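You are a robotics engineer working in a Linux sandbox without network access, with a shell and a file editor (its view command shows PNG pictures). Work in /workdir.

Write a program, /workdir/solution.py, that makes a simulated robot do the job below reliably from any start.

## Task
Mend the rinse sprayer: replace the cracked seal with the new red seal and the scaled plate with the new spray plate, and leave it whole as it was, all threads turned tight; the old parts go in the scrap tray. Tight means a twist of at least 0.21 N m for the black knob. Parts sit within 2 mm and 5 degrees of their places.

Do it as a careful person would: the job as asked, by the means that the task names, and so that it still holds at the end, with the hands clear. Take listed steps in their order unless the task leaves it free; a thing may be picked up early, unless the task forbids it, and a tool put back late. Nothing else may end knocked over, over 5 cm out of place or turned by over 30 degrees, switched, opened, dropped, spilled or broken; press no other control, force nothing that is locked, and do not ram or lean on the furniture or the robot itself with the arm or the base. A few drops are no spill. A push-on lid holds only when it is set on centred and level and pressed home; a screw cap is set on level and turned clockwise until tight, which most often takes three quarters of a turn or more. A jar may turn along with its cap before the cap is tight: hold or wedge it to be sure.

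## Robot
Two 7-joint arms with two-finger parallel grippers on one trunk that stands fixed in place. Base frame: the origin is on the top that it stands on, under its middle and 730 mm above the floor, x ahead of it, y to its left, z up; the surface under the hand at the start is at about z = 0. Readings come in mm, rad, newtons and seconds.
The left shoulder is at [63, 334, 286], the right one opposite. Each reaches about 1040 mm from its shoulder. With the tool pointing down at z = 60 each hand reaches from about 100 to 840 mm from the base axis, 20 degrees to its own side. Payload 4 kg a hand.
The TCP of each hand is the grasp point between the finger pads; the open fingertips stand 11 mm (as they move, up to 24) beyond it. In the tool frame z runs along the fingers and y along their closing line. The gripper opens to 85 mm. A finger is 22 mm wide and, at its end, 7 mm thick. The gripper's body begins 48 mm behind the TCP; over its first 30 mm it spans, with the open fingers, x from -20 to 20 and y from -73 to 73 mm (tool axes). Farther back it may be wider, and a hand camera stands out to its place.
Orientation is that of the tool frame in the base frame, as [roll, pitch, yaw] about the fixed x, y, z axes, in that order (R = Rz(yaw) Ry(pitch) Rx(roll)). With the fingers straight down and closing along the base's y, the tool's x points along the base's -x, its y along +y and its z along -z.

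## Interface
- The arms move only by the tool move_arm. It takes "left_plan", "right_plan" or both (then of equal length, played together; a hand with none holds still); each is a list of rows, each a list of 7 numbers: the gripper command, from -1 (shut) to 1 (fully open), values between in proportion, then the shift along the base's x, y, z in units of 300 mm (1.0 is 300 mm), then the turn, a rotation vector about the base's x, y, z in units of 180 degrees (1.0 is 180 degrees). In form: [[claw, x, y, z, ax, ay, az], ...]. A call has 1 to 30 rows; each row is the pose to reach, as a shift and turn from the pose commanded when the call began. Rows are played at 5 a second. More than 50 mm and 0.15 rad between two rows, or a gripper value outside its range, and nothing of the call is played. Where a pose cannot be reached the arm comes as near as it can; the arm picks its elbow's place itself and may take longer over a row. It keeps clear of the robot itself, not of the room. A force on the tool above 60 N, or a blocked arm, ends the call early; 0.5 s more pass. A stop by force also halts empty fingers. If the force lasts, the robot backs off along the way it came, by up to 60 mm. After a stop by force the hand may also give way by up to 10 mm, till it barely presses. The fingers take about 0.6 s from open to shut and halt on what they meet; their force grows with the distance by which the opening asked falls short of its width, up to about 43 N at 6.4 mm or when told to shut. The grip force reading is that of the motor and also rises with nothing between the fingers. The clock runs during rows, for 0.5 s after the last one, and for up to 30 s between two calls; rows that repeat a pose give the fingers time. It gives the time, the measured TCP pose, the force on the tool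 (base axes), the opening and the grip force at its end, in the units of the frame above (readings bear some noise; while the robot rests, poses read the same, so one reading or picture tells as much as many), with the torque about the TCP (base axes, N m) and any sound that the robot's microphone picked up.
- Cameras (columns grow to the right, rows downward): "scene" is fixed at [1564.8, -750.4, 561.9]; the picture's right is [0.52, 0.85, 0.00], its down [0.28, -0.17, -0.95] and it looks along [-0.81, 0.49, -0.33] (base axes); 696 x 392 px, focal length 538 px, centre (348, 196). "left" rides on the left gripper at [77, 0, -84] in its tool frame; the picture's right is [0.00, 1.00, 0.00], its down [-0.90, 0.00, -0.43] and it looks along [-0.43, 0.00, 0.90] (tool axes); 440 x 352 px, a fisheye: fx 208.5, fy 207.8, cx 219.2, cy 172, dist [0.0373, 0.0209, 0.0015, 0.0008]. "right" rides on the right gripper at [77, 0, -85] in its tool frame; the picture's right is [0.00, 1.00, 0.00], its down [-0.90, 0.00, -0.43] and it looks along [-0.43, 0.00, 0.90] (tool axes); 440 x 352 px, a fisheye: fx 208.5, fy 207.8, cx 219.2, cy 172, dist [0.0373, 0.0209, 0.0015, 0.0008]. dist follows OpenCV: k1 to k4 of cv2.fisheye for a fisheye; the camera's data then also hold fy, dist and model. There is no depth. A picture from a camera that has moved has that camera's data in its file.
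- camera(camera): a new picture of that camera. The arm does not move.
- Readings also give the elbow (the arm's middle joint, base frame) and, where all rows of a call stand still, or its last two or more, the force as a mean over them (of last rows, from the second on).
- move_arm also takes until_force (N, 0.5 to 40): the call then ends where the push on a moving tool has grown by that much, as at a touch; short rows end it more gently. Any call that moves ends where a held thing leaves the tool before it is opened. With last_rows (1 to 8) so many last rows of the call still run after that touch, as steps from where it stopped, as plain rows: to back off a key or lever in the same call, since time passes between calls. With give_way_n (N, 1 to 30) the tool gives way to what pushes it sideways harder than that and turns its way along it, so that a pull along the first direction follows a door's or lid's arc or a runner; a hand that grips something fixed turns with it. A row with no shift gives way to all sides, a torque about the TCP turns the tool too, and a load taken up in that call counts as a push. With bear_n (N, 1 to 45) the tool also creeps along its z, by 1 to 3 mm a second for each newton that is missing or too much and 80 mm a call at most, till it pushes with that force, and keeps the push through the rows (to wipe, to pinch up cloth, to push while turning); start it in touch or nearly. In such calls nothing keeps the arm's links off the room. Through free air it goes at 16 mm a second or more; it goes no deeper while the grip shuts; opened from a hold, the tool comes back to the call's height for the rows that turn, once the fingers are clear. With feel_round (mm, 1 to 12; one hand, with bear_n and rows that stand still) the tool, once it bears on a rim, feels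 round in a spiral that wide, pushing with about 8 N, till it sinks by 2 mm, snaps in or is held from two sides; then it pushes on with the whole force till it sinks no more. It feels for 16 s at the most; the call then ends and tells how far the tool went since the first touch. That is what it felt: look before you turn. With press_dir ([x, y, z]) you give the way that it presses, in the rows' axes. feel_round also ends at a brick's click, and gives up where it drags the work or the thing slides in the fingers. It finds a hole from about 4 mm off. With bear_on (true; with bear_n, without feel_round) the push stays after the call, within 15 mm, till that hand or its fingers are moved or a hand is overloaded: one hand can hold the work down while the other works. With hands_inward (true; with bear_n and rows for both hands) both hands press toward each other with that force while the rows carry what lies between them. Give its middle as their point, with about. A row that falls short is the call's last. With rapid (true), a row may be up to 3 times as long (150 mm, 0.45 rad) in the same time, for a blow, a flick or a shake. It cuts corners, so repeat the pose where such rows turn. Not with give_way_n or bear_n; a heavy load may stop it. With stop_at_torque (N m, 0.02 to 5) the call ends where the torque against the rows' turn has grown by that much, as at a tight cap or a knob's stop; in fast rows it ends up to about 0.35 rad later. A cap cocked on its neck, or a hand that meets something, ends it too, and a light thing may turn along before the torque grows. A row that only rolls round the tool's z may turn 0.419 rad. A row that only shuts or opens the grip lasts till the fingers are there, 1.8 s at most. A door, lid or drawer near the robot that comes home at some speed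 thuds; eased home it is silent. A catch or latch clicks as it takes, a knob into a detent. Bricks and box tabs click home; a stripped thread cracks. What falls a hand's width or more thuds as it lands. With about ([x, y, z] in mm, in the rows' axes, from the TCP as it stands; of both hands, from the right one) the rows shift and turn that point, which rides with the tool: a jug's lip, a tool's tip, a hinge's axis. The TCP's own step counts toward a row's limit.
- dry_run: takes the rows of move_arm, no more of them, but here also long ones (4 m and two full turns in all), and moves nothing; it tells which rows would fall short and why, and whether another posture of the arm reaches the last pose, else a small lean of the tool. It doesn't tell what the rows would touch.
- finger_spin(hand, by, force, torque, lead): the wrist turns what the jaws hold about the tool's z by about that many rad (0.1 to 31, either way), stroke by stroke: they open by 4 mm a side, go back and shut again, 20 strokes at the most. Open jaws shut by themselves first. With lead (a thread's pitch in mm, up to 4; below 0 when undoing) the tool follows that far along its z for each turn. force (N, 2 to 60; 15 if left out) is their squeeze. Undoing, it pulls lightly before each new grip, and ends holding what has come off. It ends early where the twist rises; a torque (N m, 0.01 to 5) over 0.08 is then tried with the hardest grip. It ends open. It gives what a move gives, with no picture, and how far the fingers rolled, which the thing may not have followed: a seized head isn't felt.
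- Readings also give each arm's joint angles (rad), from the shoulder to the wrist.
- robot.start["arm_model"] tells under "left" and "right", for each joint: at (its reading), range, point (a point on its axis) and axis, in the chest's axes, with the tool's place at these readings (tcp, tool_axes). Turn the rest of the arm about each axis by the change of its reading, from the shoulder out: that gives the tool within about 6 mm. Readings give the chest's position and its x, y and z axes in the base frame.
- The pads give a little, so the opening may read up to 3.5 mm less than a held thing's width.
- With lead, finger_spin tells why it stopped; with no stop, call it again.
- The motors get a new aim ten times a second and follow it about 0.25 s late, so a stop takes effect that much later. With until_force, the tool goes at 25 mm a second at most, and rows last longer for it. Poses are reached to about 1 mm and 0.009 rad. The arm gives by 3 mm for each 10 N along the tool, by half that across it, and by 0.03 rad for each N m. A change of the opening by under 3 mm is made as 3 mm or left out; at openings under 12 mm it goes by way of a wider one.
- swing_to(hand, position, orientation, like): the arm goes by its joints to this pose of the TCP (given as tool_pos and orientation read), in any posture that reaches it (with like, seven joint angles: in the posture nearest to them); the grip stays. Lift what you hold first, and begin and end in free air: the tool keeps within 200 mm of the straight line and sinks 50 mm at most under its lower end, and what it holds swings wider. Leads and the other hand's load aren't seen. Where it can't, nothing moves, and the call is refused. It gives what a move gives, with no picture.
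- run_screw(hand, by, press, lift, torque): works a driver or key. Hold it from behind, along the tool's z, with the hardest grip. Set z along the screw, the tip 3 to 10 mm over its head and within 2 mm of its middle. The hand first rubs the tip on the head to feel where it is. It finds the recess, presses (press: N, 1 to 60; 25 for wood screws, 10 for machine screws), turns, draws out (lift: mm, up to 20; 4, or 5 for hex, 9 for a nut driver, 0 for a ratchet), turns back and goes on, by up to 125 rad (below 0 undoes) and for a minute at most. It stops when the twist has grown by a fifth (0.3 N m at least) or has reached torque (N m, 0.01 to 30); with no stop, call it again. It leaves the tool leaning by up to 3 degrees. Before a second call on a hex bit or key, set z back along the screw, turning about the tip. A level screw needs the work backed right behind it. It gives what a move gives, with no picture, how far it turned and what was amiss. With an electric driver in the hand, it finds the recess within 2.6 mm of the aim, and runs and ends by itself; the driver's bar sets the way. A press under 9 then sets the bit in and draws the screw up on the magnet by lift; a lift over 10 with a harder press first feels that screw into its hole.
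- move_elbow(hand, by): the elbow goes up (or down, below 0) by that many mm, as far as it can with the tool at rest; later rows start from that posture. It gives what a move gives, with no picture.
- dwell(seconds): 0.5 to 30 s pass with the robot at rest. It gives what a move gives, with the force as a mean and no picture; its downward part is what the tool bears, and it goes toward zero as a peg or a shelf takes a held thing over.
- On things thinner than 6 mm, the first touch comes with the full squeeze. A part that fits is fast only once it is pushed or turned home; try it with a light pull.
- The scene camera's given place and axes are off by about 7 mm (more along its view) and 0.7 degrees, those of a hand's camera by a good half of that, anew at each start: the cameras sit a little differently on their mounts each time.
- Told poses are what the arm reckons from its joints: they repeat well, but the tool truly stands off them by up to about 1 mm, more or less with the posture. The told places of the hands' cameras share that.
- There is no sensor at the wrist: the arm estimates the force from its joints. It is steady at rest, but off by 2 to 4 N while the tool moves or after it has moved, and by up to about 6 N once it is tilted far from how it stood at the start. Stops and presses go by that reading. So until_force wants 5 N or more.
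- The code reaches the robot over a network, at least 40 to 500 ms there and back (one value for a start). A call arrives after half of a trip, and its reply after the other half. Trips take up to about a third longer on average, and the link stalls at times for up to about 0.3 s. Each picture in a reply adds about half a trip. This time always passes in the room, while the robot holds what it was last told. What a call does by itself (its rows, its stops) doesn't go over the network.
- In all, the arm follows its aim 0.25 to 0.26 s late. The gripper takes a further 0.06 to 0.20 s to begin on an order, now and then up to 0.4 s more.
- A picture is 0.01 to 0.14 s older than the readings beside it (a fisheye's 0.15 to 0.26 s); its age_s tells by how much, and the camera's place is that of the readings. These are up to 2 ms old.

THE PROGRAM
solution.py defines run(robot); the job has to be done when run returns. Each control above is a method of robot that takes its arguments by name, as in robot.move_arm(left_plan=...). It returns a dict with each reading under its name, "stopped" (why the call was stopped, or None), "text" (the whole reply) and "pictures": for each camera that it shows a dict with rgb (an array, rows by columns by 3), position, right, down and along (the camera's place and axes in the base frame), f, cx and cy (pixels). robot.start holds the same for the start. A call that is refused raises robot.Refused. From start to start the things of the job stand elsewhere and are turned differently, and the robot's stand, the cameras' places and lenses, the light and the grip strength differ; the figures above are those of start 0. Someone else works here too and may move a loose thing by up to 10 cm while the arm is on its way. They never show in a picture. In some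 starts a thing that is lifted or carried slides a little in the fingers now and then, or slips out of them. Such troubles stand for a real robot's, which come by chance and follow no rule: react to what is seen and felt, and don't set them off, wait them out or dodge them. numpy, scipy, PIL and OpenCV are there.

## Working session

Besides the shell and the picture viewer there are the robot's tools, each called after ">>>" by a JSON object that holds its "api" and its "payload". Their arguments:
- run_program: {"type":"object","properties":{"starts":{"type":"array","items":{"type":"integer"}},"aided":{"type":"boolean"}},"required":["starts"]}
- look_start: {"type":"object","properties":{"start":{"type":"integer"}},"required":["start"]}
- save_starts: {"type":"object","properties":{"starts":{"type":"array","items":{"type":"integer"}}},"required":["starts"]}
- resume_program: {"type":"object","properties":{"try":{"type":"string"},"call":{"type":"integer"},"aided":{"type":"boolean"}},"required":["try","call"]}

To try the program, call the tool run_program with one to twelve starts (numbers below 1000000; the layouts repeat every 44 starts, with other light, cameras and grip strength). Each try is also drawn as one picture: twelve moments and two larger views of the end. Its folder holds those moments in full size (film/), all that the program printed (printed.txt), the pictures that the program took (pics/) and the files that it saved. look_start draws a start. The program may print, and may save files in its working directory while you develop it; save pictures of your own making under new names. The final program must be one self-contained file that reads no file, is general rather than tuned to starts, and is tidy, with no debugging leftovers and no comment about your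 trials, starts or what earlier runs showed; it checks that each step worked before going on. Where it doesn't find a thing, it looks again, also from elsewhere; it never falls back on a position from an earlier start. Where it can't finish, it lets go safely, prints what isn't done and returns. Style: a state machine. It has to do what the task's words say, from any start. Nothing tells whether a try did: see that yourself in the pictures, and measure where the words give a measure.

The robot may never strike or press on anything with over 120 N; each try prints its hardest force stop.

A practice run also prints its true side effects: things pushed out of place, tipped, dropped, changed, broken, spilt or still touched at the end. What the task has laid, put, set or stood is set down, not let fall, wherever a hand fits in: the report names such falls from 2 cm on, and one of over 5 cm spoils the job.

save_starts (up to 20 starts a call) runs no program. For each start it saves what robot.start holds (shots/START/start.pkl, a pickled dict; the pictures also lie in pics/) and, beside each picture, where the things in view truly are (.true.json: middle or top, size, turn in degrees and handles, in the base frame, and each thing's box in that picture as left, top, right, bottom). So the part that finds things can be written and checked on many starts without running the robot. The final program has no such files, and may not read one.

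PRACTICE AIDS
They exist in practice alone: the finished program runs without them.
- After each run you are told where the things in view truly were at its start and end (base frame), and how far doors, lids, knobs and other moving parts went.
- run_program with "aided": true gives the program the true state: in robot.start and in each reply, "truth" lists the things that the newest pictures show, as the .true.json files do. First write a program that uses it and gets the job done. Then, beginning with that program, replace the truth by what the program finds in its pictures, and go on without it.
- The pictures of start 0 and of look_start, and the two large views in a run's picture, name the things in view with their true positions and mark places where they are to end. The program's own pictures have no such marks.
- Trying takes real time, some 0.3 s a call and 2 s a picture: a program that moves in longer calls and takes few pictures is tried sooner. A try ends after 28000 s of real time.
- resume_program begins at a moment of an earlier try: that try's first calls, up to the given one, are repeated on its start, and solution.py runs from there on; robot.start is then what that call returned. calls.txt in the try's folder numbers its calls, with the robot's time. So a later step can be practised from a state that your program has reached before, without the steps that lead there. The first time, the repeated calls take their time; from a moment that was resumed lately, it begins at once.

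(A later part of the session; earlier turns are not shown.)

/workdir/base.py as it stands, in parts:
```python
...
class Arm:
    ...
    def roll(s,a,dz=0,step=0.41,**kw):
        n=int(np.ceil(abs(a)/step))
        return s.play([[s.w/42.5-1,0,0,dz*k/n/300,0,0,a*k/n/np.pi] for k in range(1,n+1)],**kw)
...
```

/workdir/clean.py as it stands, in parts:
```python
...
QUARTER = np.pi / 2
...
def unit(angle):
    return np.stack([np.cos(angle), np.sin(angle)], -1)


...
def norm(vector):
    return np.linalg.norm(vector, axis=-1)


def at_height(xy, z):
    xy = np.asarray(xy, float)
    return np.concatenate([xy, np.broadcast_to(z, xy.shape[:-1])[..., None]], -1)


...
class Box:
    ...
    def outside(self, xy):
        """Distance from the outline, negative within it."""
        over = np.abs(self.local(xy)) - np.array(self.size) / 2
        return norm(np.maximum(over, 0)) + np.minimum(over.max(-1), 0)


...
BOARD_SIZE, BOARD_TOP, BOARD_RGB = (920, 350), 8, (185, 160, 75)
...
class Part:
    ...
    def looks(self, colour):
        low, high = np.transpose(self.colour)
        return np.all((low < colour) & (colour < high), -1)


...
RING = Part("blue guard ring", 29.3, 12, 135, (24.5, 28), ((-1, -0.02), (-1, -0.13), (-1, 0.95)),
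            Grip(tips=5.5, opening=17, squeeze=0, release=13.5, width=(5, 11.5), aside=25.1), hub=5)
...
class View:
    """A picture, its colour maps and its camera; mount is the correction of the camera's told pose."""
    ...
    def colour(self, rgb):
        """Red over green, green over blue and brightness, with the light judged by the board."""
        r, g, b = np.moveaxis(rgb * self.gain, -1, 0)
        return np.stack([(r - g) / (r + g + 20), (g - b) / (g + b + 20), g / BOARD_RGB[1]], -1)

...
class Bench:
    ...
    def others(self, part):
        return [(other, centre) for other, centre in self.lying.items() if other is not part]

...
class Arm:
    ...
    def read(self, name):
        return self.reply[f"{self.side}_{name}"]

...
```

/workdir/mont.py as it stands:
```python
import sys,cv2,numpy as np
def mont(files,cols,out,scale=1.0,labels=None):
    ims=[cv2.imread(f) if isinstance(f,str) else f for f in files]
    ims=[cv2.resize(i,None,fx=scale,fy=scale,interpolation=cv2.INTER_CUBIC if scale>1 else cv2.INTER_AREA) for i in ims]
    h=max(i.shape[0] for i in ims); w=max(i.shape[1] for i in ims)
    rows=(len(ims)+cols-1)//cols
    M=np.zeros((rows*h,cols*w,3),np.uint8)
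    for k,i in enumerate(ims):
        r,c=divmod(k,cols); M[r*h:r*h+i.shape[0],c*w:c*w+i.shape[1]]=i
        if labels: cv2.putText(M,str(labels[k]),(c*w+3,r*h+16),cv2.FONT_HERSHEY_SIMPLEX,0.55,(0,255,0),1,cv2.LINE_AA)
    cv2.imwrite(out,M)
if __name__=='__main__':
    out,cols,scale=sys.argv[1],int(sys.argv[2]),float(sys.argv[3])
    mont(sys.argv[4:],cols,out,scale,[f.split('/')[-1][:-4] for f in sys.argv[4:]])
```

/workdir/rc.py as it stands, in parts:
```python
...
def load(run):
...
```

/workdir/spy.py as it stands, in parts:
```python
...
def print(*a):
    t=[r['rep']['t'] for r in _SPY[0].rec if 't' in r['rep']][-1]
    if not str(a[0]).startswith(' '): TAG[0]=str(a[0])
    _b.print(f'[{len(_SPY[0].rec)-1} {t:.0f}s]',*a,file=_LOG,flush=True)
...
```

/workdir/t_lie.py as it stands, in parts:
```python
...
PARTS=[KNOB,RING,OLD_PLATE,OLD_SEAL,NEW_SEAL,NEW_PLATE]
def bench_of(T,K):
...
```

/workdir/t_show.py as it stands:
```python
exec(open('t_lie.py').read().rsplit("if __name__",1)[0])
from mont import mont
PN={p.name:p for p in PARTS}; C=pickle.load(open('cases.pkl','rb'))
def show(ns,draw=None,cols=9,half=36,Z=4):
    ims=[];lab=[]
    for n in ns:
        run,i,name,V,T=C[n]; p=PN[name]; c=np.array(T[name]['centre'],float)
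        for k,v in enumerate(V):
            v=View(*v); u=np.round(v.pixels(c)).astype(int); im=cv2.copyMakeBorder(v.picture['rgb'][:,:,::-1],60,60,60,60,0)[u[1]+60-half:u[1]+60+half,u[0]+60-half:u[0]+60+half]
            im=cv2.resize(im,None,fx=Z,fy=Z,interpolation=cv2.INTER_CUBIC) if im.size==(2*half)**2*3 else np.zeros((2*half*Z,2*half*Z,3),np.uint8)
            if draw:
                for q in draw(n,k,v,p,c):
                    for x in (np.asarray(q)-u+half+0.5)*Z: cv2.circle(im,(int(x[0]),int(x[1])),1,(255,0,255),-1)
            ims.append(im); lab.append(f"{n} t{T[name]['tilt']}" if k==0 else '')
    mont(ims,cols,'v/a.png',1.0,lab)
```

```bash
cd /workdir && python3 dr.py 016 | cut -c1-230
```

```text
176@76 spra foot [746,-206,24] t25: S E81 F A E102 F A E123 F A E144 F A => BAD [648, -104, 14] tilt 0
176@250 knob any [402,-306,21] t0: S E255 F A E274 F A E300 F A E319 F A => BAD [553, -104, 21] tilt 0
   ok: ring stud t0/7, scal tray t0/4, ring any t0/4, crac tray t163/4, ring foot t14/7, ring any t0/7
177@227 knob any [405,223,21] t180: S E232 F A!slip S E258 F A!slip S E281 F A E305 => BAD [449, 298, 22] tilt 90
177@321 scal tray [791,221,29] t40: S E334 F C!SHORT C!SHORT C!SHORT C!SHORT C!SHORT C!SHORT C!SHORT C!SHORT C!SHORT C!SHORT C!SHORT C!SHORT C!SHORT C!SHORT C!SHORT C!SHORT C!SHORT C!SHORT C!SHORT C!SHORT C!SHORT C!SHORT C!SHORT C
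177@694 spra any [760,266,14] t0: S E699 F  ABORT time => unfinished
   ok: (68 NOTBETW), spra any t0/7, ring foot t20/7
179@94 knob foot [527,-71,22] t90: S E99 F!NOTBETW F!NOTBETW F!NOTBETW F!NOTBETW F!NOTBETW F!NOTBETW F!NOTBETW F!NOTBETW F!NOTBETW F!NOTBETW F!NOTBETW => BAD [527, -71, 22] tilt 90
179@209 spra foot [573,110,30] t0: S E232!UNSEEN S E272!UNSEEN S E312!UNSEEN S E352!UNSEEN S E392!UNSEEN S E432!UNSEEN S => BAD [573, 110, 30] tilt 0
   ok: ring foot t0/7, scal tray t180/4, ring any t27/7, crac tray t0/4
181@91 knob foot [591,60,21] t59: S E98 F A E122 F A E141 F A E167 F A => BAD [519, 154, 22] tilt 90
181@280 ring stud [304,109,11] t9: S E287 F!ROOM E293 F!ROOM E299 F!ROOM E305 F!ROOM E311 F!ROOM E317 F!ROOM => BAD [304, 109, 11] tilt 9
181@531 spra foot [520,-45,25] t28: S L!NOCLOSE L!NOCLOSE L!NOCLOSE L!NOCLOSE L!NOCLOSE L!NOCLOSE L!NOCLOSE L!NOCLOSE L!NOCLOSE L!NOCLOSE L!NOCLOSE  ABORT too many troubles => unfinished
   ok: spra any t0/7, scal tray t180/4, (370 MET), spra foot t0/7, crac tray t45/7
183@136 spra any [481,-185,14] t180: S E143 F A E164 F A E198!UNSEEN S!NOTFOUND S E248!UNSEEN S!NOTFOUND S => BAD [523, 107, 34] tilt 90
183@312 knob any [468,153,21] t0: S E319 F A E338 F A!STOPPED A!SHORT A!SHORT A!SHORT A!SHORT A!SHORT A!SHORT A!SHORT A!SHORT A!SHORT A!SHORT A!SHORT A!SHORT A!SHORT A!SHORT A!SHORT A!SHORT A!SHORT A!SHORT A!SHORT A!SHORT A!SHORT 
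   ok: (89 NOTBETW), (102 slip)
185@155 knob any [572,-256,22] t90: S E162 F!ROOM E168 F!ROOM E174 F!ROOM E180 F!ROOM E186 F!ROOM E192 F!ROOM => BAD [572, -256, 22] tilt 90
185@390 spra foot [557,180,28] t35: S E395!SHORT E401!SHORT E407!SHORT E413!SHORT E419!SHORT E425!SHORT E431!SHORT E437!SHORT E443!SHORT E449!SHORT E455!SHORT E461!SHORT => BAD [557, 180, 28] tilt 35
185@583 ring stud [395,178,22] t164: S E588!SHORT E594!SHORT E600!SHORT E606!SHORT E612!SHORT E618!SHORT E624!SHORT E630!SHORT E636!SHORT E642!SHORT E648!SHORT E654!SHORT => BAD [395, 178, 22] tilt 164
   ok: (85 NOTBETW), spra any t0/4, ring foot t19/7, scal tray t180/4, ring any t0/4, (387 SHORT), (473 SHORT), (479 SHORT), (485 SHORT), (491 SHORT), (497 SHORT), (503 SHORT), (509 SHORT), (515 SHORT), (521 SHORT), crac tray t180
186@243 knob foot [564,134,22] t90: S E248 F!SHORT E260 F!SHORT E272 F!SHORT E284 F!SHORT E296 F!SHORT E308 F!SHORT => BAD [564, 134, 22] tilt 90
186@372 spra foot [530,156,25] t27: S E377 F!NOCLOSE E392!UNSEEN S E418!UNSEEN S E452!UNSEEN S!NOTFOUND S!NOTFOUND S!NOTFOUND S!NOTFOUND S!NOTFOUND => BAD [523, 154, 33] tilt 90
186@562 ring any [591,293,30] t180: S E567 F A E589 F A E622  ABORT time => unfinished
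   ok: spra any t19/9, (167 SHORT), ring any t0/7, scal tray t0/4
187@91 ring stud [523,-15,27] t153: S E96 F!MET E107 F!slip S E128 F A E148 F A E182 => BAD [484, 180, 14] tilt 0
187@211 spra foot [453,-139,30] t0: S E220!UNSEEN S E246!UNSEEN S E272!UNSEEN S E298!UNSEEN S E324!UNSEEN S E350!UNSEEN S => BAD [453, -139, 30] tilt 0
187@398 knob any [420,-241,21] t0: S E403 F A E424 F A E446 F A E472 F A => BAD [411, 56, 22] tilt 90
   ok: (382 NOTBETW), (498 SHORT), (504 SHORT), (513 slip), scal tray t150/4, crac tray t65/4
192@215 knob foot [611,158,38] t90: S E220 F!NOCLOSE E237!UNSEEN S E265!UNSEEN S E295!UNSEEN S E323!UNSEEN S E353!UNSEEN S => BAD [610, 157, 38] tilt 90
192@395 spra foot [621,115,26] t29: S E400 F!NOCLOSE E415 F!MET E430 F!MET E443 F!MET E456 F!MET E469 F!MET => BAD [601, 117, 23] tilt 22
192@605 crac tray [664,249,26] t148: S E612 F  ABORT time => unfinished
   ok: ring foot t90/10, (163 slip), (192 RESULT ok blue guard ring n=14), scal tray t0/6, ring any t0/4
200@95 spra any [565,-215,30] t0: S E102!UNSEEN S E126!UNSEEN S E150!UNSEEN S E174!UNSEEN S E198!UNSEEN S E222!UNSEEN S => BAD [565, -215, 30] tilt 0
200@258 knob foot [470,-222,22] t90: S E263 F A E287 F A E306 F A E335 F A => BAD [631, -300, 22] tilt 88
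200@614 ring foot [517,-140,28] t149: S E619 F!slip S E640 F!NOCLOSE E653 F A E672 F A E705 => BAD [472, -306, 14] tilt 0
   ok: ring any t148/10, scal tray t0/4, ring any t0/7, crac tray t180/4
205@92 spra any [478,239,14] t180: S E97 F A E128!UNSEEN S!NOTFOUND S E170!UNSEEN S!NOTFOUND S E212!UNSEEN S!NOTFOUND S => BAD [510, 219, 34] tilt 90
205@266 ring any [2011,-7,-700] t90: S!NOTFOUND S!NOTFOUND S!NOTFOUND S!NOTFOUND S!NOTFOUND S!NOTFOUND S!NOTFOUND S!NOTFOUND S!NOTFOUND S!NOTFOUND S!NOTFOUND S E537!UNSEEN => BAD [2932, 92, -700] tilt 90
205@567 knob any [342,-194,22] t90: S E580!UNSEEN S E608 F!ROOM E614 F!ROOM E620 F!ROOM E626 F!ROOM E632 F!ROOM => BAD [342, -194, 22] tilt 90
   ok: scal tray t11/8
208@203 knob any [556,232,30] t133: S E210 F!NOCLOSE E225 F!NOCLOSE E240 F!NOCLOSE E255!UNSEEN S E291!UNSEEN S E329!UNSEEN S => BAD [554, 231, 26] tilt 180
208@421 spra foot [506,13,30] t0: S E440!UNSEEN S E474!UNSEEN S E508!UNSEEN S E542!UNSEEN S E576!UNSEEN S E610!UNSEEN  ABORT too many troubles => unfinished
   ok: ring any t0/4, spra any t0/4, scal tray t180/4
```

```bash
cd /workdir && cat t_lie.py | head -30; cat > t_a.py <<'E'
exec(open('t_show.py').read())
for n,(run,i,name,V,T) in enumerate(C):
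    t=T[name]; f=T['rinse sprayer']['centre']
    print(f"{n}:{run[-3:]}{name.split()[0][:3]}{name.split()[-1][:2]} z{t['centre'][2]:.0f} t{t['tilt']} d{np.hypot(t['centre'][0]-f[0],t['centre'][1]-f[1]):.0f}",end=' | ')
sel=[n for n,(run,i,name,V,T) in enumerate(C) if name=='spray plate' and T[name]['centre'][2]>16]
print(); print(sel)
show(sel[:18],half=44,Z=2)
E
python3 - < t_a.py
```

```text
src=open('t_sp.py').read().split("if __name__")[0]; exec(src)
PARTS=[KNOB,RING,OLD_PLATE,OLD_SEAL,NEW_SEAL,NEW_PLATE]
def bench_of(T,K):
    K.update(T)
    b=Bench(); xy=lambda t:np.array(t['centre'][:2],float)
    if 'scrap tray' not in K or 'rinse sprayer' not in K: return None
    yaw=np.radians(K['scrap tray']['yaw']); b.tray=Box(xy(K['scrap tray']),yaw,TRAY_SIZE); b.board=Box(b.tray.centre+300*unit(yaw),yaw,BOARD_SIZE)
    b.foot=Box(xy(K['rinse sprayer']),np.radians(K['rinse sprayer']['yaw']),FOOT_SIZE)
    for p in PARTS:
        t=K.get(p.name)
        if t and t['centre'][2]<60: b.lying[p]=np.array(t['centre'],float)-[0,0,p.height/2]
    return b
if __name__=='__main__':
  res=collections.defaultdict(list)
  for f in sorted(glob.glob('runs/01[1-4]*/rec.pkl'))[::2]:
    run=f.split('/')[1]; n=0; K={}
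    for i,tag,v,T,s,h in fresh(run):
        b=bench_of(T,K)
        if v.place[2]<280 or v.place[2]>345 or not b or tag.startswith(('survey','calib')) or s[h+'_gripper_force']>1: continue
        n+=1
        if n>30: break
        for p in PARTS:
            t=K.get(p.name); 
            if not t or t['centre'][2]>60: continue
            c=np.array(t['centre'],float); keep=b.lying.pop(p)
            vis=v.sample(v.free,c[None,None,:2]+grid((0,0),35,10),c[2]).min()>0.99 and norm(c[:2]-v.place[:2])<220
            cand=[at_height(xy,23) for xy,_ in v.blobs(p,23) if b.may_lie(v,p,xy,23)]+[at_height(xy,145) for xy,_ in v.blobs(p,145) if norm(xy-b.foot.centre)<40]
            good=[x for x in cand if norm(x[:2]-c[:2])<25]
            if vis: res[p.name,'hit' if good else 'miss'].append((run[:3]+run[9:],i))
            for x in cand:
0:138blakn z22 t90 d158 | 1:138blakn z21 t0 d200 | 2:142scapl z28 t143 d221 | 3:171sprpl z14 t0 d184 | 4:171sprpl z14 t0 d166 | 5:171sprpl z14 t0 d140 | 6:176sprpl z24 t25 d98 | 7:176sprpl z14 t0 d136 | 8:176sprpl z14 t0 d138 | 9:176bluri z141 t0 d14 | 10:176bluri z14 t0 d177 | 11:176blakn z21 t0 d261 | 12:176blakn z22 t88 d158 | 13:176blakn z21 t0 d170 | 14:176blakn z22 t90 d175 | 15:176scapl z18 t0 d296 | 16:176bluri z14 t0 d143 | 17:176crase z20 t163 d223 | 18:176bluri z21 t14 d107 | 19:176bluri z14 t0 d184 | 20:176bluri z14 t0 d124 | 21:177sprpl z14 t0 d161 | 22:177sprpl z14 t0 d185 | 23:177bluri z40 t20 d53 | 24:177bluri z14 t0 d273 | 25:177blakn z21 t180 d229 | 26:177blakn z21 t180 d213 | 27:177blakn z21 t180 d248 | 28:177blakn z22 t90 d184 | 29:177scapl z29 t40 d167 | 30:177sprpl z14 t0 d130 | 31:179blakn z22 t90 d125 | 32:179sprpl z30 t0 d78 | 33:179bluri z14 t0 d98 | 34:179bluri z14 t0 d186 | 35:179scapl z14 t180 d162 | 36:179bluri z27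 t27 d99 | 37:179bluri z14 t0 d157 | 38:179crase z13 t0 d162 | 39:181blakn z21 t59 d157 | 40:181blakn z21 t0 d200 | 41:181blakn z22 t90 d181 | 42:181blakn z21 t0 d200 | 43:181sprpl z14 t0 d237 | 44:181sprpl z14 t0 d156 | 45:181bluri z11 t9 d182 | 46:181scapl z14 t180 d213 | 47:181sprpl z14 t0 d118 | 48:181sprpl z14 t0 d155 | 49:181crase z30 t45 d348 | 50:181crase z13 t0 d159 | 51:183sprpl z14 t0 d193 | 52:183sprpl z14 t180 d149 | 53:183sprpl z14 t180 d182 | 54:183sprpl z34 t90 d168 | 55:183blakn z21 t0 d196 | 56:183blakn z22 t90 d197 | 57:185sprpl z14 t0 d175 | 58:185blakn z22 t90 d438 | 59:185bluri z23 t19 d106 | 60:185bluri z14 t0 d203 | 61:185scapl z14 t180 d193 | 62:185bluri z14 t0 d255 | 63:185crase z13 t180 d324 | 64:186sprpl z22 t19 d107 | 65:186sprpl z14 t0 d206 | 66:186sprpl z14 t0 d238 | 67:186bluri z14 t0 d134 | 68:186bluri z14 t0 d155 | 69:186blakn z22 t90 d106 | 70:186scapl z14 t0 d129 | 71:186sprpl z25 t27 d93 | 72:186sprpl z33 t90 d98 | 73:186bluri z30 t180 d57 | 74:186bluri z14 t180 d197 | 75:186bluri z14 t0 d214 | 76:187bluri z27 t153 d79 | 77:187bluri z27 t156 d81 | 78:187bluri z14 t180 d283 | 79:187bluri z14 t0 d268 | 80:187sprpl z30 t0 d65 | 81:187blakn z21 t0 d170 | 82:187blakn z21 t0 d158 | 83:187blakn z22 t88 d174 | 84:187blakn z21 t0 d155 | 85:187scapl z14 t0 d102 | 86:187scapl z26 t150 d102 | 87:187crase z34 t65 d237 | 88:192bluri z38 t90 d97 | 89:192bluri z14 t180 d264 | 90:192bluri z14 t0 d283 | 91:192bluri z14 t0 d263 | 92:192blakn z38 t90 d50 | 93:192blakn z38 t90 d52 | 94:192sprpl z26 t29 d69 | 95:192sprpl z23 t22 d81 | 96:192scapl z18 t0 d245 | 97:192bluri z14 t0 d293 | 98:192crase z26 t148 d76 | 99:200sprpl z30 t0 d67 | 100:200blakn z22 t90 d144 | 101:200blakn z21 t0 d146 | 102:200blakn z22 t90 d148 | 103:200blakn z21 t0 d143 | 104:200bluri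 z29 t148 d74 | 105:200bluri z14 t180 d146 | 106:200bluri z14 t0 d190 | 107:200scapl z18 t0 d235 | 108:200bluri z14 t0 d94 | 109:200bluri z14 t0 d170 | 110:200crase z13 t180 d244 | 111:200bluri z28 t149 d83 | 112:200bluri z26 t155 d87 | 113:200bluri z28 t151 d82 | 114:200bluri z14 t180 d170 | 115:200bluri z14 t0 d195 | 116:205sprpl z14 t180 d173 | 117:205sprpl z34 t90 d167 | 118:205blakn z22 t90 d281 | 119:205scapl z11 t11 d245 | 120:208bluri z14 t0 d341 | 121:208sprpl z14 t0 d153 | 122:208blakn z30 t133 d224 | 123:208blakn z30 t156 d222 | 124:208blakn z29 t160 d221 | 125:208blakn z26 t180 d222 | 126:208scapl z18 t180 d220 | 127:208sprpl z30 t0 d61 | 
[6, 32, 54, 64, 71, 72, 80, 94, 95, 99, 117, 127]
```

View /workdir/v/a.png

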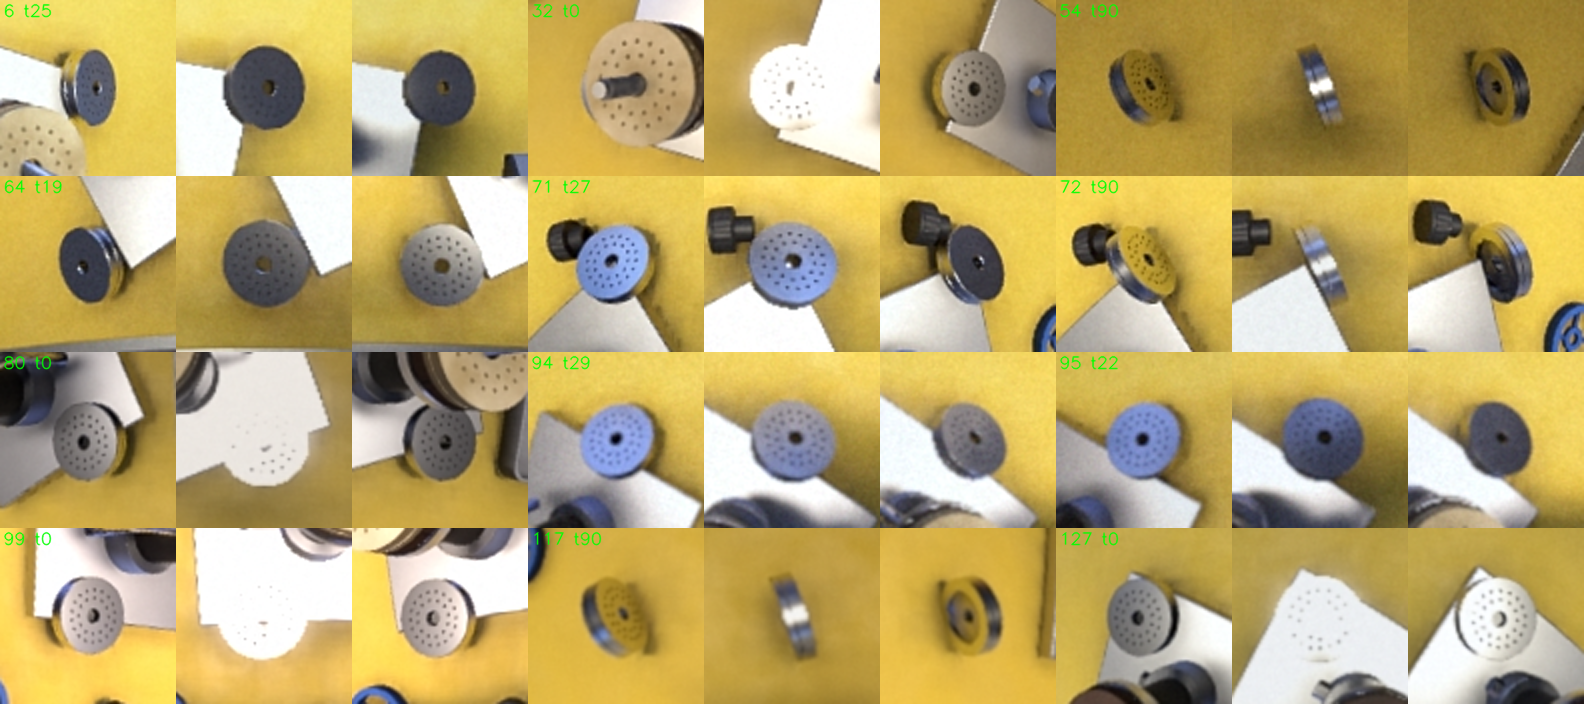

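```bash
cd /workdir && cat t_sp.py | head -20; cat t_fl.py; python3 - <<'E'
import pickle
C=pickle.load(open('cases.pkl','rb')); print(C[6][4]['spray plate']); print(C[0][4]['black knob'])
E
cat > nl.py <<'E'
import time
SOFT,SHARP=0.04,2
def edge_field(view, blur):
    down, right = np.gradient(cv2.GaussianBlur(view.tone, (0, 0), blur), axis=(0, 1))
    slope = right + 1j * down
    power = (np.abs(slope) ** 2).sum(-1)
    f=(slope ** 2).sum(-1) / (cv2.dilate(power, np.ones((3, 3))) + (SOFT) ** 2) * view.free
    return np.dstack([f.real,f.imag]).astype(np.float32)

def lookup(image,pixels):
    pixels=np.clip(pixels,-1e4,1e4).astype(np.float32)
    return cv2.remap(image,pixels[...,0],pixels[...,1],cv2.INTER_LINEAR)

def frames(x):
    tilt,towards=x[:,3],x[:,4]
    axis=at_height(np.sin(tilt)[:,None]*unit(towards),np.cos(tilt))
    level=at_height(unit(towards+QUARTER),0)
    return axis,level,np.cross(axis,level)

def depth(part,tilt):
    c,s=np.cos(tilt),np.abs(np.sin(tilt))
    return np.maximum((part.height-part.middle)*np.abs(c)+part.radius*s, part.middle*c+(part.radius-0.55*part.neck)*s)

BIAS=0.35
def evidence(views,fields,part,x,n):
    axis,a,b=frames(x); u=unit(np.linspace(0,2*np.pi,n,endpoint=False))
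    out=u[:,0,None]*a[:,None]+u[:,1,None]*b[:,None]
    middle=at_height(x[:,:2],x[:,2]+depth(part,x[:,3]))
    rim=middle[:,None]+part.radius*out
    total=0
    for view,field in zip(views,fields):
        sight=view.place-rim
        side=-np.sign((sight*out).sum(-1)*(sight*axis[:,None]).sum(-1))
        px=view.pixels(rim+(part.height-part.middle)*side[...,None]*axis[:,None])
        nxt=np.roll(px,1,1); seg=(nxt-px)@[1,1j]; f=lookup(field,(px+nxt)/2)@[1,1j]; L=np.abs(seg)+1e-6
        total=total+(-(f*np.conj(seg)**2).real/L-BIAS*L).sum(1)/(2*np.pi*part.radius*view.picture['f']/norm(view.place-middle.mean(0)))
        if part.neck:
            total=total-0.15*np.minimum(lookup(view.rgb[...,1]*np.float32(view.gain[1]/BOARD_RGB[1]),view.pixels(middle-(part.middle-2)*axis)[:,None])[:,0],0.6)/0.6
    return total/len(views)

def fit_lie2(views,part,near,level,rng=np.random.default_rng(0)):
    fields=[edge_field(v,1.6) for v in views]
    most=np.pi if part.neck else QUARTER
    N=30000
    x=rng.uniform([near[0]-22,near[1]-22,level-8,0,0],[near[0]+22,near[1]+22,level+18,most,2*np.pi],(N,5))
    s=evidence(views,fields,part,x,16)
    x=x[np.argsort(-s)[:60]]
    for k,sc in enumerate(np.geomspace(1,0.1,12)):
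        if k==4: fields=[edge_field(v,0.6) for v in views]
        y=x[:,None]+rng.normal(size=(len(x),30,5))*sc*[2.5,2.5,2.5,0.2,0.4]; y[:,0]=x
        y[...,2]=np.clip(y[...,2],level-12,level+25)
        s=evidence(views,fields,part,y.reshape(-1,5),32).reshape(len(x),-1)
        x=y[np.arange(len(x)),s.argmax(1)]; s=s.max(1)
        keep=np.argsort(-s)[:max(int(len(x)*.85),8)]; x=x[keep]; s=s[keep]
    return x[0],s[0]
E
cat > t_nl.py <<'E'
exec(open('t_show.py').read()); exec(open('nl.py').read())
import os
def one(n):
    run,i,name,V,T=C[n]; p=PN[name]; t=T[name]; c=np.array(t['centre'],float); rng=np.random.default_rng(n)
    views=[View(*v) for v in V]; t0=time.time()
    x,s=fit_lie2(views,p,c+[*rng.uniform(-12,12,2),0],8 if c[2]<100 else 135,rng)
    axis=frames(x[None])[0][0]; mid=at_height(x[:2],x[2]+depth(p,x[3])); cen=mid-(p.middle-p.height/2)*axis
    tl=np.degrees(np.arccos(axis[2])); tt=t['tilt']
    if not p.neck: tl,tt=min(tl,180-tl),min(tt,180-tt)
    return n,p.name,tt,tl,cen-c,s,x,time.time()-t0
if __name__=='__main__':
    from multiprocessing import Pool
    with Pool(2) as P: res=P.map(one,range(len(C)))
    pickle.dump(res,open('nl.pkl','wb'))
    for n,name,tt,tl,e,s,x,dt in res:
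        if abs(tt-tl)>7 or norm(e)>3.5 or s<0.1: print(n,name[-9:],tt,round(tl),np.round(e),round(s,2))
    for p in PARTS:
        r=[q for q in res if q[1]==p.name]
        if r: print(p.name,len(r),'tilt err',np.round(np.percentile([abs(q[2]-q[3]) for q in r],[50,90]),1),'pos',np.round(np.percentile([norm(q[4]) for q in r],[50,90]),1),'score',np.round(np.percentile([q[5] for q in r],[0,10,50]),2),'t',round(r[0][7],1))
E
export OMP_NUM_THREADS=1; time python3 t_nl.py
```

```text
exec(''.join(open(f'src/{f}.py').read() for f in('p1_head','p2_view','p3_bench','p4_arm')))
import pickle,glob,collections,sys
M=pickle.load(open('mounts.pkl','rb'))
def fresh(run):
    rec=pickle.load(open(f'runs/{run}/rec.pkl','rb')); st=int(run.split('start')[1])
    for i,r in enumerate(rec):
        if r['name']=='camera' and r['kw']['camera']!='scene':
            c=r['kw']['camera']; s=[q['rep'] for q in rec[:i] if 'left_tool_pos' in q['rep']][-1]
            m=rec[0]['mounts'][c] if 'mounts' in rec[0] else M[st]
            yield i,r['tag'],View(r['rep']['pictures'][c],m),{t['name']:t for t in r['rep'].get('truth') or [] if 'centre' in t},s,c
if __name__=='__main__':
  E=collections.defaultdict(list)
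  for f in sorted(glob.glob('runs/01[1-9]*/rec.pkl')):
    run=f.split('/')[1]; n=collections.Counter()
    for i,tag,v,T,s,h in fresh(run):
        t=T.get('blue guard ring')
        if not t or t['tilt']>8: continue
        c=np.array(t['centre'],float)-[0,0,6]; tcp=np.array(s[h+'_tool_pos']); held=s[h+'_gripper_force']>5 and s[h+'_grip_width']<12
        if held:
            ax=Rotation.from_euler('xyz',s[h+'_orientation']).as_matrix().T
exec(open('t_lie.py').read().rsplit("if __name__",1)[0])
np.set_printoptions(precision=0,suppress=True,linewidth=200)
PN={p.name:p for p in PARTS}
for n,(run,i,name,V,T) in enumerate(pickle.load(open('cases.pkl','rb'))):
    p=PN[name]; t=T[name]; c=np.array(t['centre'],float); b=bench_of({},dict(T)); views=[View(*v) for v in V]
    m,lie=fit_lie(views,p,c+[2,-2,0],b.level(p,c[:2]))
    tt=t['tilt'] if p is KNOB else min(t['tilt'],180-t['tilt'])
    s='None' if m is None else f"d{m-c} tilt {np.degrees(lie.tilt):.0f}"
    bad=m is None or abs(np.degrees(lie.tilt)-tt)>14 or norm((m-c)[:2])>(6 if p is KNOB else 3)
    if bad: print(n,run[9:],i,name,c,'t',t['tilt'],'->',s)
print(n+1)
{'name': 'spray plate', 'centre': [746.0, -206.0, 24.0], 'size': [50.0, 50.0, 12.0], 'yaw': 180.0, 'tilt': 25, 'foot_top_z': [6.0, 42.0]}
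{'name': 'black knob', 'centre': [465.0, 146.0, 22.0], 'size': [28.0, 28.0, 25.0], 'yaw': -19.0, 'tilt': 90, 'foot_top_z': [8.0, 36.0]}
0 lack knob 90 19 [-3. -1. -6.] 0.12
3 ray plate 0 17 [1. 1. 5.] 0.48
4 ray plate 0 17 [ 0. -0.  5.] 0.49
11 lack knob 0 9 [-1.  1.  0.] 0.38
13 lack knob 0 10 [-1.  1.  0.] 0.35
14 lack knob 90 36 [ 0.  6. -0.] 0.01
21 ray plate 0 16 [-1. -1.  5.] 0.45
28 lack knob 90 19 [ 0. -1. -5.] 0.08
30 ray plate 0 17 [-2. -1.  3.] 0.41
40 lack knob 0 8 [ 0. -1.  0.] 0.38
41 lack knob 90 104 [ 1. -3. -2.] 0.07
42 lack knob 0 10 [0. 0. 0.] 0.39
55 lack knob 0 10 [-0.  1.  0.] 0.37
58 lack knob 90 6 [ 3.  2. -4.] 0.09
63 cked seal 0 7 [ 1. -0. -0.] 0.46
69 lack knob 90 9 [ 3. -1. -2.] 0.09
70 led plate 0 1 [ 1. -1.  3.] 0.39
81 lack knob 0 9 [-1.  0. -1.] 0.27
82 lack knob 0 11 [ 0. -1. -0.] 0.38
83 lack knob 88 100 [ 1. -2. -4.] 0.07
84 lack knob 0 9 [1. 1. 0.] 0.4
92 lack knob 90 50 [ -2.  -3. -13.] -0.12
93 lack knob 90 53 [ -1.  -1. -15.] -0.1
96 led plate 0 4 [-3. -0.  4.] 0.36
101 lack knob 0 170 [-2.  1. 11.] 0.32
102 lack knob 90 51 [ 1. -4. -2.] 0.04
103 lack knob 0 8 [-2.  2.  3.] 0.31
118 lack knob 90 135 [-23. -14.  -8.] -0.52
122 lack knob 133 168 [ 4. -1.  3.] 0.05
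125 lack knob 180 172 [ 1. -1.  3.] 0.09
127 ray plate 0 8 [1. 2. 1.] 0.15
black knob 34 tilt err [ 9.5 71. ] pos [1.8 9.6] score [-0.52  0.02  0.19] t 0.5
blue guard ring 41 tilt err [2.1 4.7] pos [1.7 2.4] score [0.33 0.36 0.51] t 0.4
scaled plate 13 tilt err [1.4 4. ] pos [1.7 3.4] score [0.25 0.26 0.36] t 0.5
cracked seal 8 tilt err [2.2 5.7] pos [1.5 1.9] score [0.35 0.36 0.4 ] t 0.4
spray plate 32 tilt err [ 2.1 15.5] pos [1.4 3.6] score [0.11 0.18 0.42] t 0.4
real	0m27.768s
user	0m50.823s
sys	0m3.246s
```

```bash
cd /workdir && cat > t_b.py <<'E'
exec(open('t_show.py').read()); exec(open('nl.py').read())
res=pickle.load(open('nl.pkl','rb'))
def draw(n,k,v,p,c):
    x=res[n][6][None]; axis,a,b=frames(x); u=unit(np.linspace(0,2*np.pi,40,endpoint=False)); out=u[:,:1]*a+u[:,1:]*b
    m=at_height(x[:,:2],x[:,2]+depth(p,x[:,3]))
    return [v.pixels(m+p.radius*out+s*(p.height-p.middle)*axis) for s in(-1,1)]
show([int(a) for a in sys.argv[1:]],draw,half=26,Z=3)
E
python3 t_b.py 0 14 28 41 58 69 92 101 118 11 25 39 122 3 127
```

```text
(no output)
```

View /workdir/v/a.png

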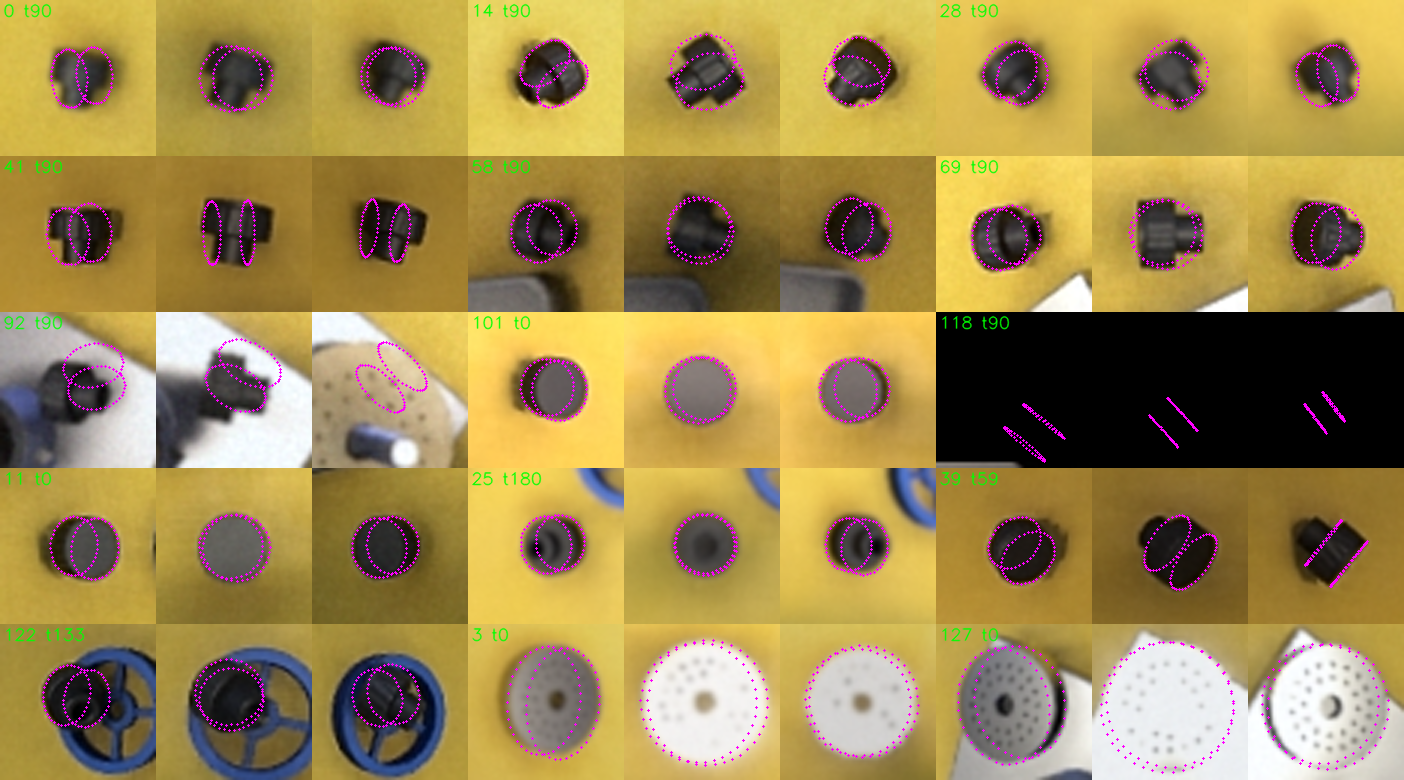

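```bash
cd /workdir && python3 - <<'E'
s=open('nl.py').read()
a=s.index('BIAS=0.35'); b=s.index('def fit_lie2')
s=s[:a]+'''import os
BIAS=float(os.environ.get('BIAS',0.25)); KR=float(os.environ.get('KR',13.8)); PR=float(os.environ.get('PR',0)); DK=float(os.environ.get('DK',0.0))
def drums(part):
    if part.neck: return [(KR,10,25),(8,0,10)]
    r=part.radius+PR*(part.height==12 and part is not RING)
    return [(r,0,part.height),(r,part.height,part.height)]
def evidence(views,fields,part,x,n):
    axis,a,b=frames(x); u=unit(np.linspace(0,2*np.pi,n,endpoint=False))
    out=u[:,0,None]*a[:,None]+u[:,1,None]*b[:,None]
    middle=at_height(x[:,:2],x[:,2]+depth(part,x[:,3]))
    total=0
    for view,field in zip(views,fields):
      for r,lo,hi in drums(part):
        rim=middle[:,None]+r*out
        sight=view.place-rim
        z=np.where((sight*out).sum(-1)*(sight*axis[:,None]).sum(-1)>0,lo,hi)-part.middle
        px=view.pixels(rim+z[...,None]*axis[:,None])
        nxt=np.roll(px,1,1); seg=(nxt-px)@[1,1j]; f=lookup(field,(px+nxt)/2)@[1,1j]; L=np.abs(seg)+1e-6
        total=total+(-(f*np.conj(seg)**2).real/L-BIAS*L).sum(1)/(4*np.pi*part.radius*view.picture['f']/norm(view.place-middle.mean(0)))
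      if part.neck and DK:
            total=total-DK*np.minimum(lookup(view.rgb[...,1]*np.float32(view.gain[1]/BOARD_RGB[1]),view.pixels(middle-(part.middle-2)*axis)[:,None])[:,0],0.6)/0.6
    return total/len(views)

'''+s[b:]
open('nl.py','w').write(s)
E
export OMP_NUM_THREADS=1; time python3 t_nl.py; PR=-0.8 KR=13.3 DK=0.05 python3 t_nl.py
```

```text
0 lack knob 90 144 [-2. -3. -0.] 0.16
1 lack knob 0 179 [-1.  0.  8.] 0.28
11 lack knob 0 178 [-0.  0. 10.] 0.27
13 lack knob 0 180 [-0.  0. 10.] 0.25
14 lack knob 90 158 [0. 4. 5.] 0.07
28 lack knob 90 152 [-0. -3.  1.] 0.14
40 lack knob 0 174 [ 0. -0. 10.] 0.27
41 lack knob 90 104 [ 2. -2. -3.] 0.1
42 lack knob 0 174 [ 1. -1. 10.] 0.26
55 lack knob 0 173 [ 0. -1. 10.] 0.26
81 lack knob 0 175 [-1.  0.  9.] 0.2
82 lack knob 0 179 [1. 0. 8.] 0.26
83 lack knob 88 95 [ 2. -2. -6.] 0.13
84 lack knob 0 179 [1. 0. 9.] 0.27
92 lack knob 90 95 [ -4.  -6. -15.] 0.02
93 lack knob 90 88 [ -4.  -5. -13.] 0.02
98 cked seal 32 23 [-2. -1. -4.] 0.42
101 lack knob 0 171 [-2.  1. 11.] 0.25
102 lack knob 90 142 [-1. -3.  6.] 0.07
103 lack knob 0 169 [-1.  1. 11.] 0.25
118 lack knob 90 58 [-27. -10. -13.] -0.3
122 lack knob 133 154 [ 2. -3.  4.] 0.07
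black knob 34 tilt err [ 17.4 178.7] pos [ 5.7 11.2] score [-0.3   0.07  0.2 ] t 0.9
blue guard ring 41 tilt err [0.8 2.9] pos [1.4 2.1] score [0.35 0.42 0.6 ] t 0.8
scaled plate 13 tilt err [0.8 1.7] pos [1.6 2.5] score [0.35 0.39 0.48] t 0.8
cracked seal 8 tilt err [1.5 6.2] pos [1.9 3. ] score [0.34 0.35 0.43] t 0.8
spray plate 32 tilt err [0.9 1.8] pos [1.2 2.3] score [0.14 0.24 0.52] t 0.8
0 lack knob 90 21 [-2. -2. -7.] 0.11
1 lack knob 0 179 [-1.  0.  9.] 0.26
2 led plate 37 9 [-1.  1.  3.] 0.34
4 ray plate 0 13 [0. 0. 6.] 0.44
7 ray plate 0 12 [-1.  1.  5.] 0.46
8 ray plate 0 10 [-1.  0.  5.] 0.46
11 lack knob 0 172 [ 0.  1. 10.] 0.22
13 lack knob 0 172 [-1.  0. 10.] 0.19
21 ray plate 0 3 [-3. -0. 15.] 0.41
28 lack knob 90 151 [-0. -3.  1.] 0.11
29 led plate 40 33 [-3. -1.  2.] 0.38
30 ray plate 0 1 [-4. -2.  1.] 0.36
41 lack knob 90 136 [ 3.  4. -4.] 0.08
55 lack knob 0 8 [-0. -0.  0.] 0.21
61 led plate 0 9 [2. 1. 4.] 0.41
70 led plate 0 4 [ 1. -0.  4.] 0.43
81 lack knob 0 169 [-2. -0. 10.] 0.15
82 lack knob 0 171 [ 1. -0.  9.] 0.21
83 lack knob 88 98 [ 3. -2. -5.] 0.09
84 lack knob 0 173 [ 1. -0.  9.] 0.22
92 lack knob 90 89 [ 1.  0. -1.] -0.01
93 lack knob 90 30 [-0. -0.  1.] -0.0
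96 led plate 0 0 [-6. -0.  7.] 0.47
98 cked seal 32 23 [-2. -1. -4.] 0.42
101 lack knob 0 164 [-2. -0. 11.] 0.2
102 lack knob 90 27 [-1. -3. -1.] 0.06
103 lack knob 0 165 [-2.  0. 11.] 0.21
118 lack knob 90 57 [-22. -17. -13.] -0.3
black knob 34 tilt err [  5.8 171.5] pos [ 1.9 10.2] score [-0.3   0.07  0.19] t 0.8
blue guard ring 41 tilt err [0.8 2.9] pos [1.4 2.1] score [0.35 0.42 0.6 ] t 0.7
scaled plate 13 tilt err [1.7 8.8] pos [2.8 4.1] score [0.33 0.34 0.38] t 0.7
cracked seal 8 tilt err [1.5 6.2] pos [1.9 3. ] score [0.34 0.35 0.43] t 0.8
spray plate 32 tilt err [1.1 6.7] pos [1.6 4.9] score [0.15 0.21 0.41] t 0.7
real	0m50.059s
user	1m32.441s
sys	0m4.407s
```

```bash
cd /workdir && python3 - <<'E'
s=open('nl.py').read()
s=s.replace("""      if part.neck and DK:
            total=total-DK*np.minimum(lookup(view.rgb[...,1]*np.float32(view.gain[1]/BOARD_RGB[1]),view.pixels(middle-(part.middle-2)*axis)[:,None])[:,0],0.6)/0.6
    return total/len(views)
""","""        if part.neck:
            if not hasattr(view,'dark'):
                col=view.colour(view.rgb); view.dark=cv2.GaussianBlur((part.looks(col)|(col[...,2]<DT)|(view.free==0)).astype(np.float32),(0,0),0.7)
            for z in (lo+1,hi-1):
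                total=total+DK*(lookup(view.dark,view.pixels(middle[:,None]+(r-1)*out[:,::2]+(z-part.middle)*axis[:,None])).mean(1)-1)/4
    lev=LEVEL[0](x[:,:2])
    return total/len(views)-ZP*np.minimum(np.minimum(np.abs(x[:,2]-lev),np.abs(x[:,2]-8)),8)
LEVEL=[None]; ZP=float(os.environ.get('ZP',0.01)); DT=float(os.environ.get('DT',0.38))
""")
open('nl.py','w').write(s)
s=open('t_nl.py').read()
s=s.replace("    views=[View","""    b=bench_of({},dict(T))
    def level(xy):
        sup=[(b.board.outside(xy)<0,8),(b.tray.outside(xy)<0,12),(b.foot.outside(xy)<0,23)]+[(norm(xy-cc[:2])<o.radius,cc[2]+o.height) for o,cc in b.others(p)]
        return np.max([w*t for w,t in sup],0)
    LEVEL[0]=level
    views=[View""").replace("range(len(C))","[n for n in range(len(C)) if os.environ.get('ONLY','') in C[n][2]]").replace("s<0.1","s<0.03")
open('t_nl.py','w').write(s)
E
export OMP_NUM_THREADS=1; export ONLY=knob;  DK=0 python3 t_nl.py; DK=0.6 python3 t_nl.py; DK=1.2 KR=13.3 python3 t_nl.py
```

```text
0 lack knob 90 162 [-2. -2.  2.] 0.13
28 lack knob 90 157 [-1. -3.  3.] 0.13
41 lack knob 90 150 [ 3. -2.  3.] 0.05
83 lack knob 88 166 [2. 0. 1.] 0.07
92 lack knob 90 95 [ -4.  -6. -16.] 0.02
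93 lack knob 90 88 [ 1.  0. -1.] 0.01
102 lack knob 90 142 [-2. -3.  4.] 0.06
118 lack knob 90 64 [-16.  -8.  -1.] -0.31
122 lack knob 133 162 [ 3. -2.  5.] 0.06
125 lack knob 180 171 [ 2.  1. -3.] 0.13
black knob 34 tilt err [ 2.2 57.7] pos [1.4 5. ] score [-0.31  0.06  0.18] t 1.2
0 lack knob 90 166 [-1. -2.  1.] -0.07
14 lack knob 90 161 [-0.  1.  2.] -0.08
28 lack knob 90 154 [ 0. -3.  1.] -0.06
39 lack knob 59 51 [ 1.  0. -2.] 0.06
41 lack knob 90 150 [ 3. -1.  3.] -0.09
83 lack knob 88 170 [2. 0. 0.] -0.09
92 lack knob 90 88 [ 1.  1. -2.] -0.23
93 lack knob 90 88 [ 1.  0. -1.] -0.23
102 lack knob 90 161 [ 2. -2.  2.] -0.08
118 lack knob 90 150 [-31.  42.   4.] -0.72
122 lack knob 133 166 [ 1. -3.  6.] 0.05
124 lack knob 160 153 [ 0. -0. -0.] 0.12
125 lack knob 180 172 [ 2.  1. -4.] 0.09
black knob 34 tilt err [ 2.5 68.6] pos [1.3 3.8] score [-0.72 -0.09  0.1 ] t 1.2
0 lack knob 90 167 [-1. -2.  1.] -0.22
12 lack knob 88 87 [ 0.  1. -0.] 0.02
14 lack knob 90 88 [-1.  1. -0.] -0.04
28 lack knob 90 166 [-0. -3.  1.] -0.2
31 lack knob 90 87 [-1.  1.  0.] -0.0
41 lack knob 90 15 [ 3.  0. -5.] -0.19
56 lack knob 90 85 [ 1.  1. -1.] 0.02
58 lack knob 90 88 [ 2.  1. -1.] 0.01
69 lack knob 90 89 [ 1. -0.  1.] -0.02
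83 lack knob 88 8 [ 2. -0. -4.] -0.22
92 lack knob 90 33 [1. 0. 0.] -0.46
93 lack knob 90 116 [24. 15.  2.] -0.44
100 lack knob 90 3 [ 1.  1. -2.] -0.08
102 lack knob 90 161 [-0. -2.  2.] -0.18
103 lack knob 0 7 [-0.  1.  1.] 0.14
118 lack knob 90 81 [-36.  37.  -0.] -1.09
122 lack knob 133 164 [ 1. -3.  6.] 0.03
black knob 34 tilt err [ 4.4 75.4] pos [1.2 5.1] score [-1.09 -0.22  0.04] t 1.2
```

```bash
cd /workdir && python3 - <<'E'
s=open('nl.py').read()
a=s.index('def fit_lie2')
s=s[:a]+'''def fit_lie2(views,part,near,level,rng=np.random.default_rng(0)):
    most=np.pi if part.neck else QUARTER
    x=np.array([[*near[:2],level+4,t,w] for t in np.linspace(0,most,9 if part.neck else 6) for w in np.linspace(0,2*np.pi,12,endpoint=False)])
    for k,(sc,tries) in enumerate(zip(np.geomspace(1,0.08,14),[300,100]+[30]*12)):
        if k in(0,5): fields=[edge_field(v,0.6 if k else 1.6) for v in views]
        spread=np.array([12,12,6,0,0]) if k==0 else sc*np.array([3,3,3,0.2,0.4])
        y=x[:,None]+rng.normal(size=(len(x),tries,5))*spread; y[:,0]=x
        y[...,2]=np.clip(y[...,2],level-12,level+25)
        s=evidence(views,fields,part,y.reshape(-1,5),32 if k>4 else 16).reshape(len(x),-1)
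        x=y[np.arange(len(x)),s.argmax(1)]; s=s.max(1)
        keep=np.argsort(-s)[:max(int(len(x)*(.75 if k>4 else 1)),8)]; x=x[keep]; s=s[keep]
    return x[0],s[0]
'''
open('nl.py','w').write(s)
E
export OMP_NUM_THREADS=1; export ONLY=knob;  DK=0 python3 t_nl.py; DK=0.4 python3 t_nl.py;  ONLY=' ' DK=0 KR=13.3 python3 t_nl.py
```

```text
28 lack knob 90 158 [-1. -3.  3.] 0.13
92 lack knob 90 89 [ -4.  -6. -16.] 0.02
93 lack knob 90 88 [ 1.  0. -2.] 0.01
118 lack knob 90 59 [-18. -12.  -1.] -0.3
124 lack knob 160 152 [ 0.  0. -0.] 0.14
125 lack knob 180 171 [ 2.  1. -3.] 0.13
black knob 34 tilt err [1.4 7.3] pos [1.2 3.4] score [-0.3   0.12  0.19] t 2.0
0 lack knob 90 88 [-1. -1. -0.] 0.02
28 lack knob 90 152 [ 0. -3.  1.] -0.0
92 lack knob 90 89 [ 2.  1. -2.] -0.15
93 lack knob 90 89 [ 1. -0. -2.] -0.15
118 lack knob 90 57 [-46.  25.  -1.] -0.56
125 lack knob 180 170 [ 2.  1. -3.] 0.11
black knob 34 tilt err [2.2 6.1] pos [1.1 2.5] score [-0.56  0.01  0.13] t 1.9
11 lack knob 0 7 [-0.  1.  0.] 0.24
23 uard ring 20 16 [-1.  1. -3.] 0.42
55 lack knob 0 7 [-1. -0.  0.] 0.24
84 lack knob 0 7 [ 0. -0.  0.] 0.25
92 lack knob 90 89 [ 1.  0. -2.] 0.03
93 lack knob 90 88 [ 1. -0. -1.] 0.03
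98 cked seal 32 22 [-2. -1. -4.] 0.41
101 lack knob 0 16 [-1.  2.  1.] 0.23
103 lack knob 0 13 [0. 2. 1.] 0.22
118 lack knob 90 33 [-25. -23.   1.] -0.3
124 lack knob 160 152 [0. 0. 0.] 0.13
125 lack knob 180 169 [ 2.  1. -3.] 0.11
black knob 34 tilt err [2.5 9.6] pos [1.2 2.3] score [-0.3   0.11  0.2 ] t 1.8
blue guard ring 41 tilt err [1.1 2.6] pos [1.2 1.8] score [0.35 0.42 0.6 ] t 0.9
scaled plate 13 tilt err [1.3 3.3] pos [1.5 2.4] score [0.35 0.39 0.48] t 0.8
cracked seal 8 tilt err [1.4 4.8] pos [1.3 2.7] score [0.34 0.34 0.42] t 0.8
spray plate 32 tilt err [0.8 2.1] pos [1.2 2. ] score [0.14 0.23 0.52] t 0.8
```

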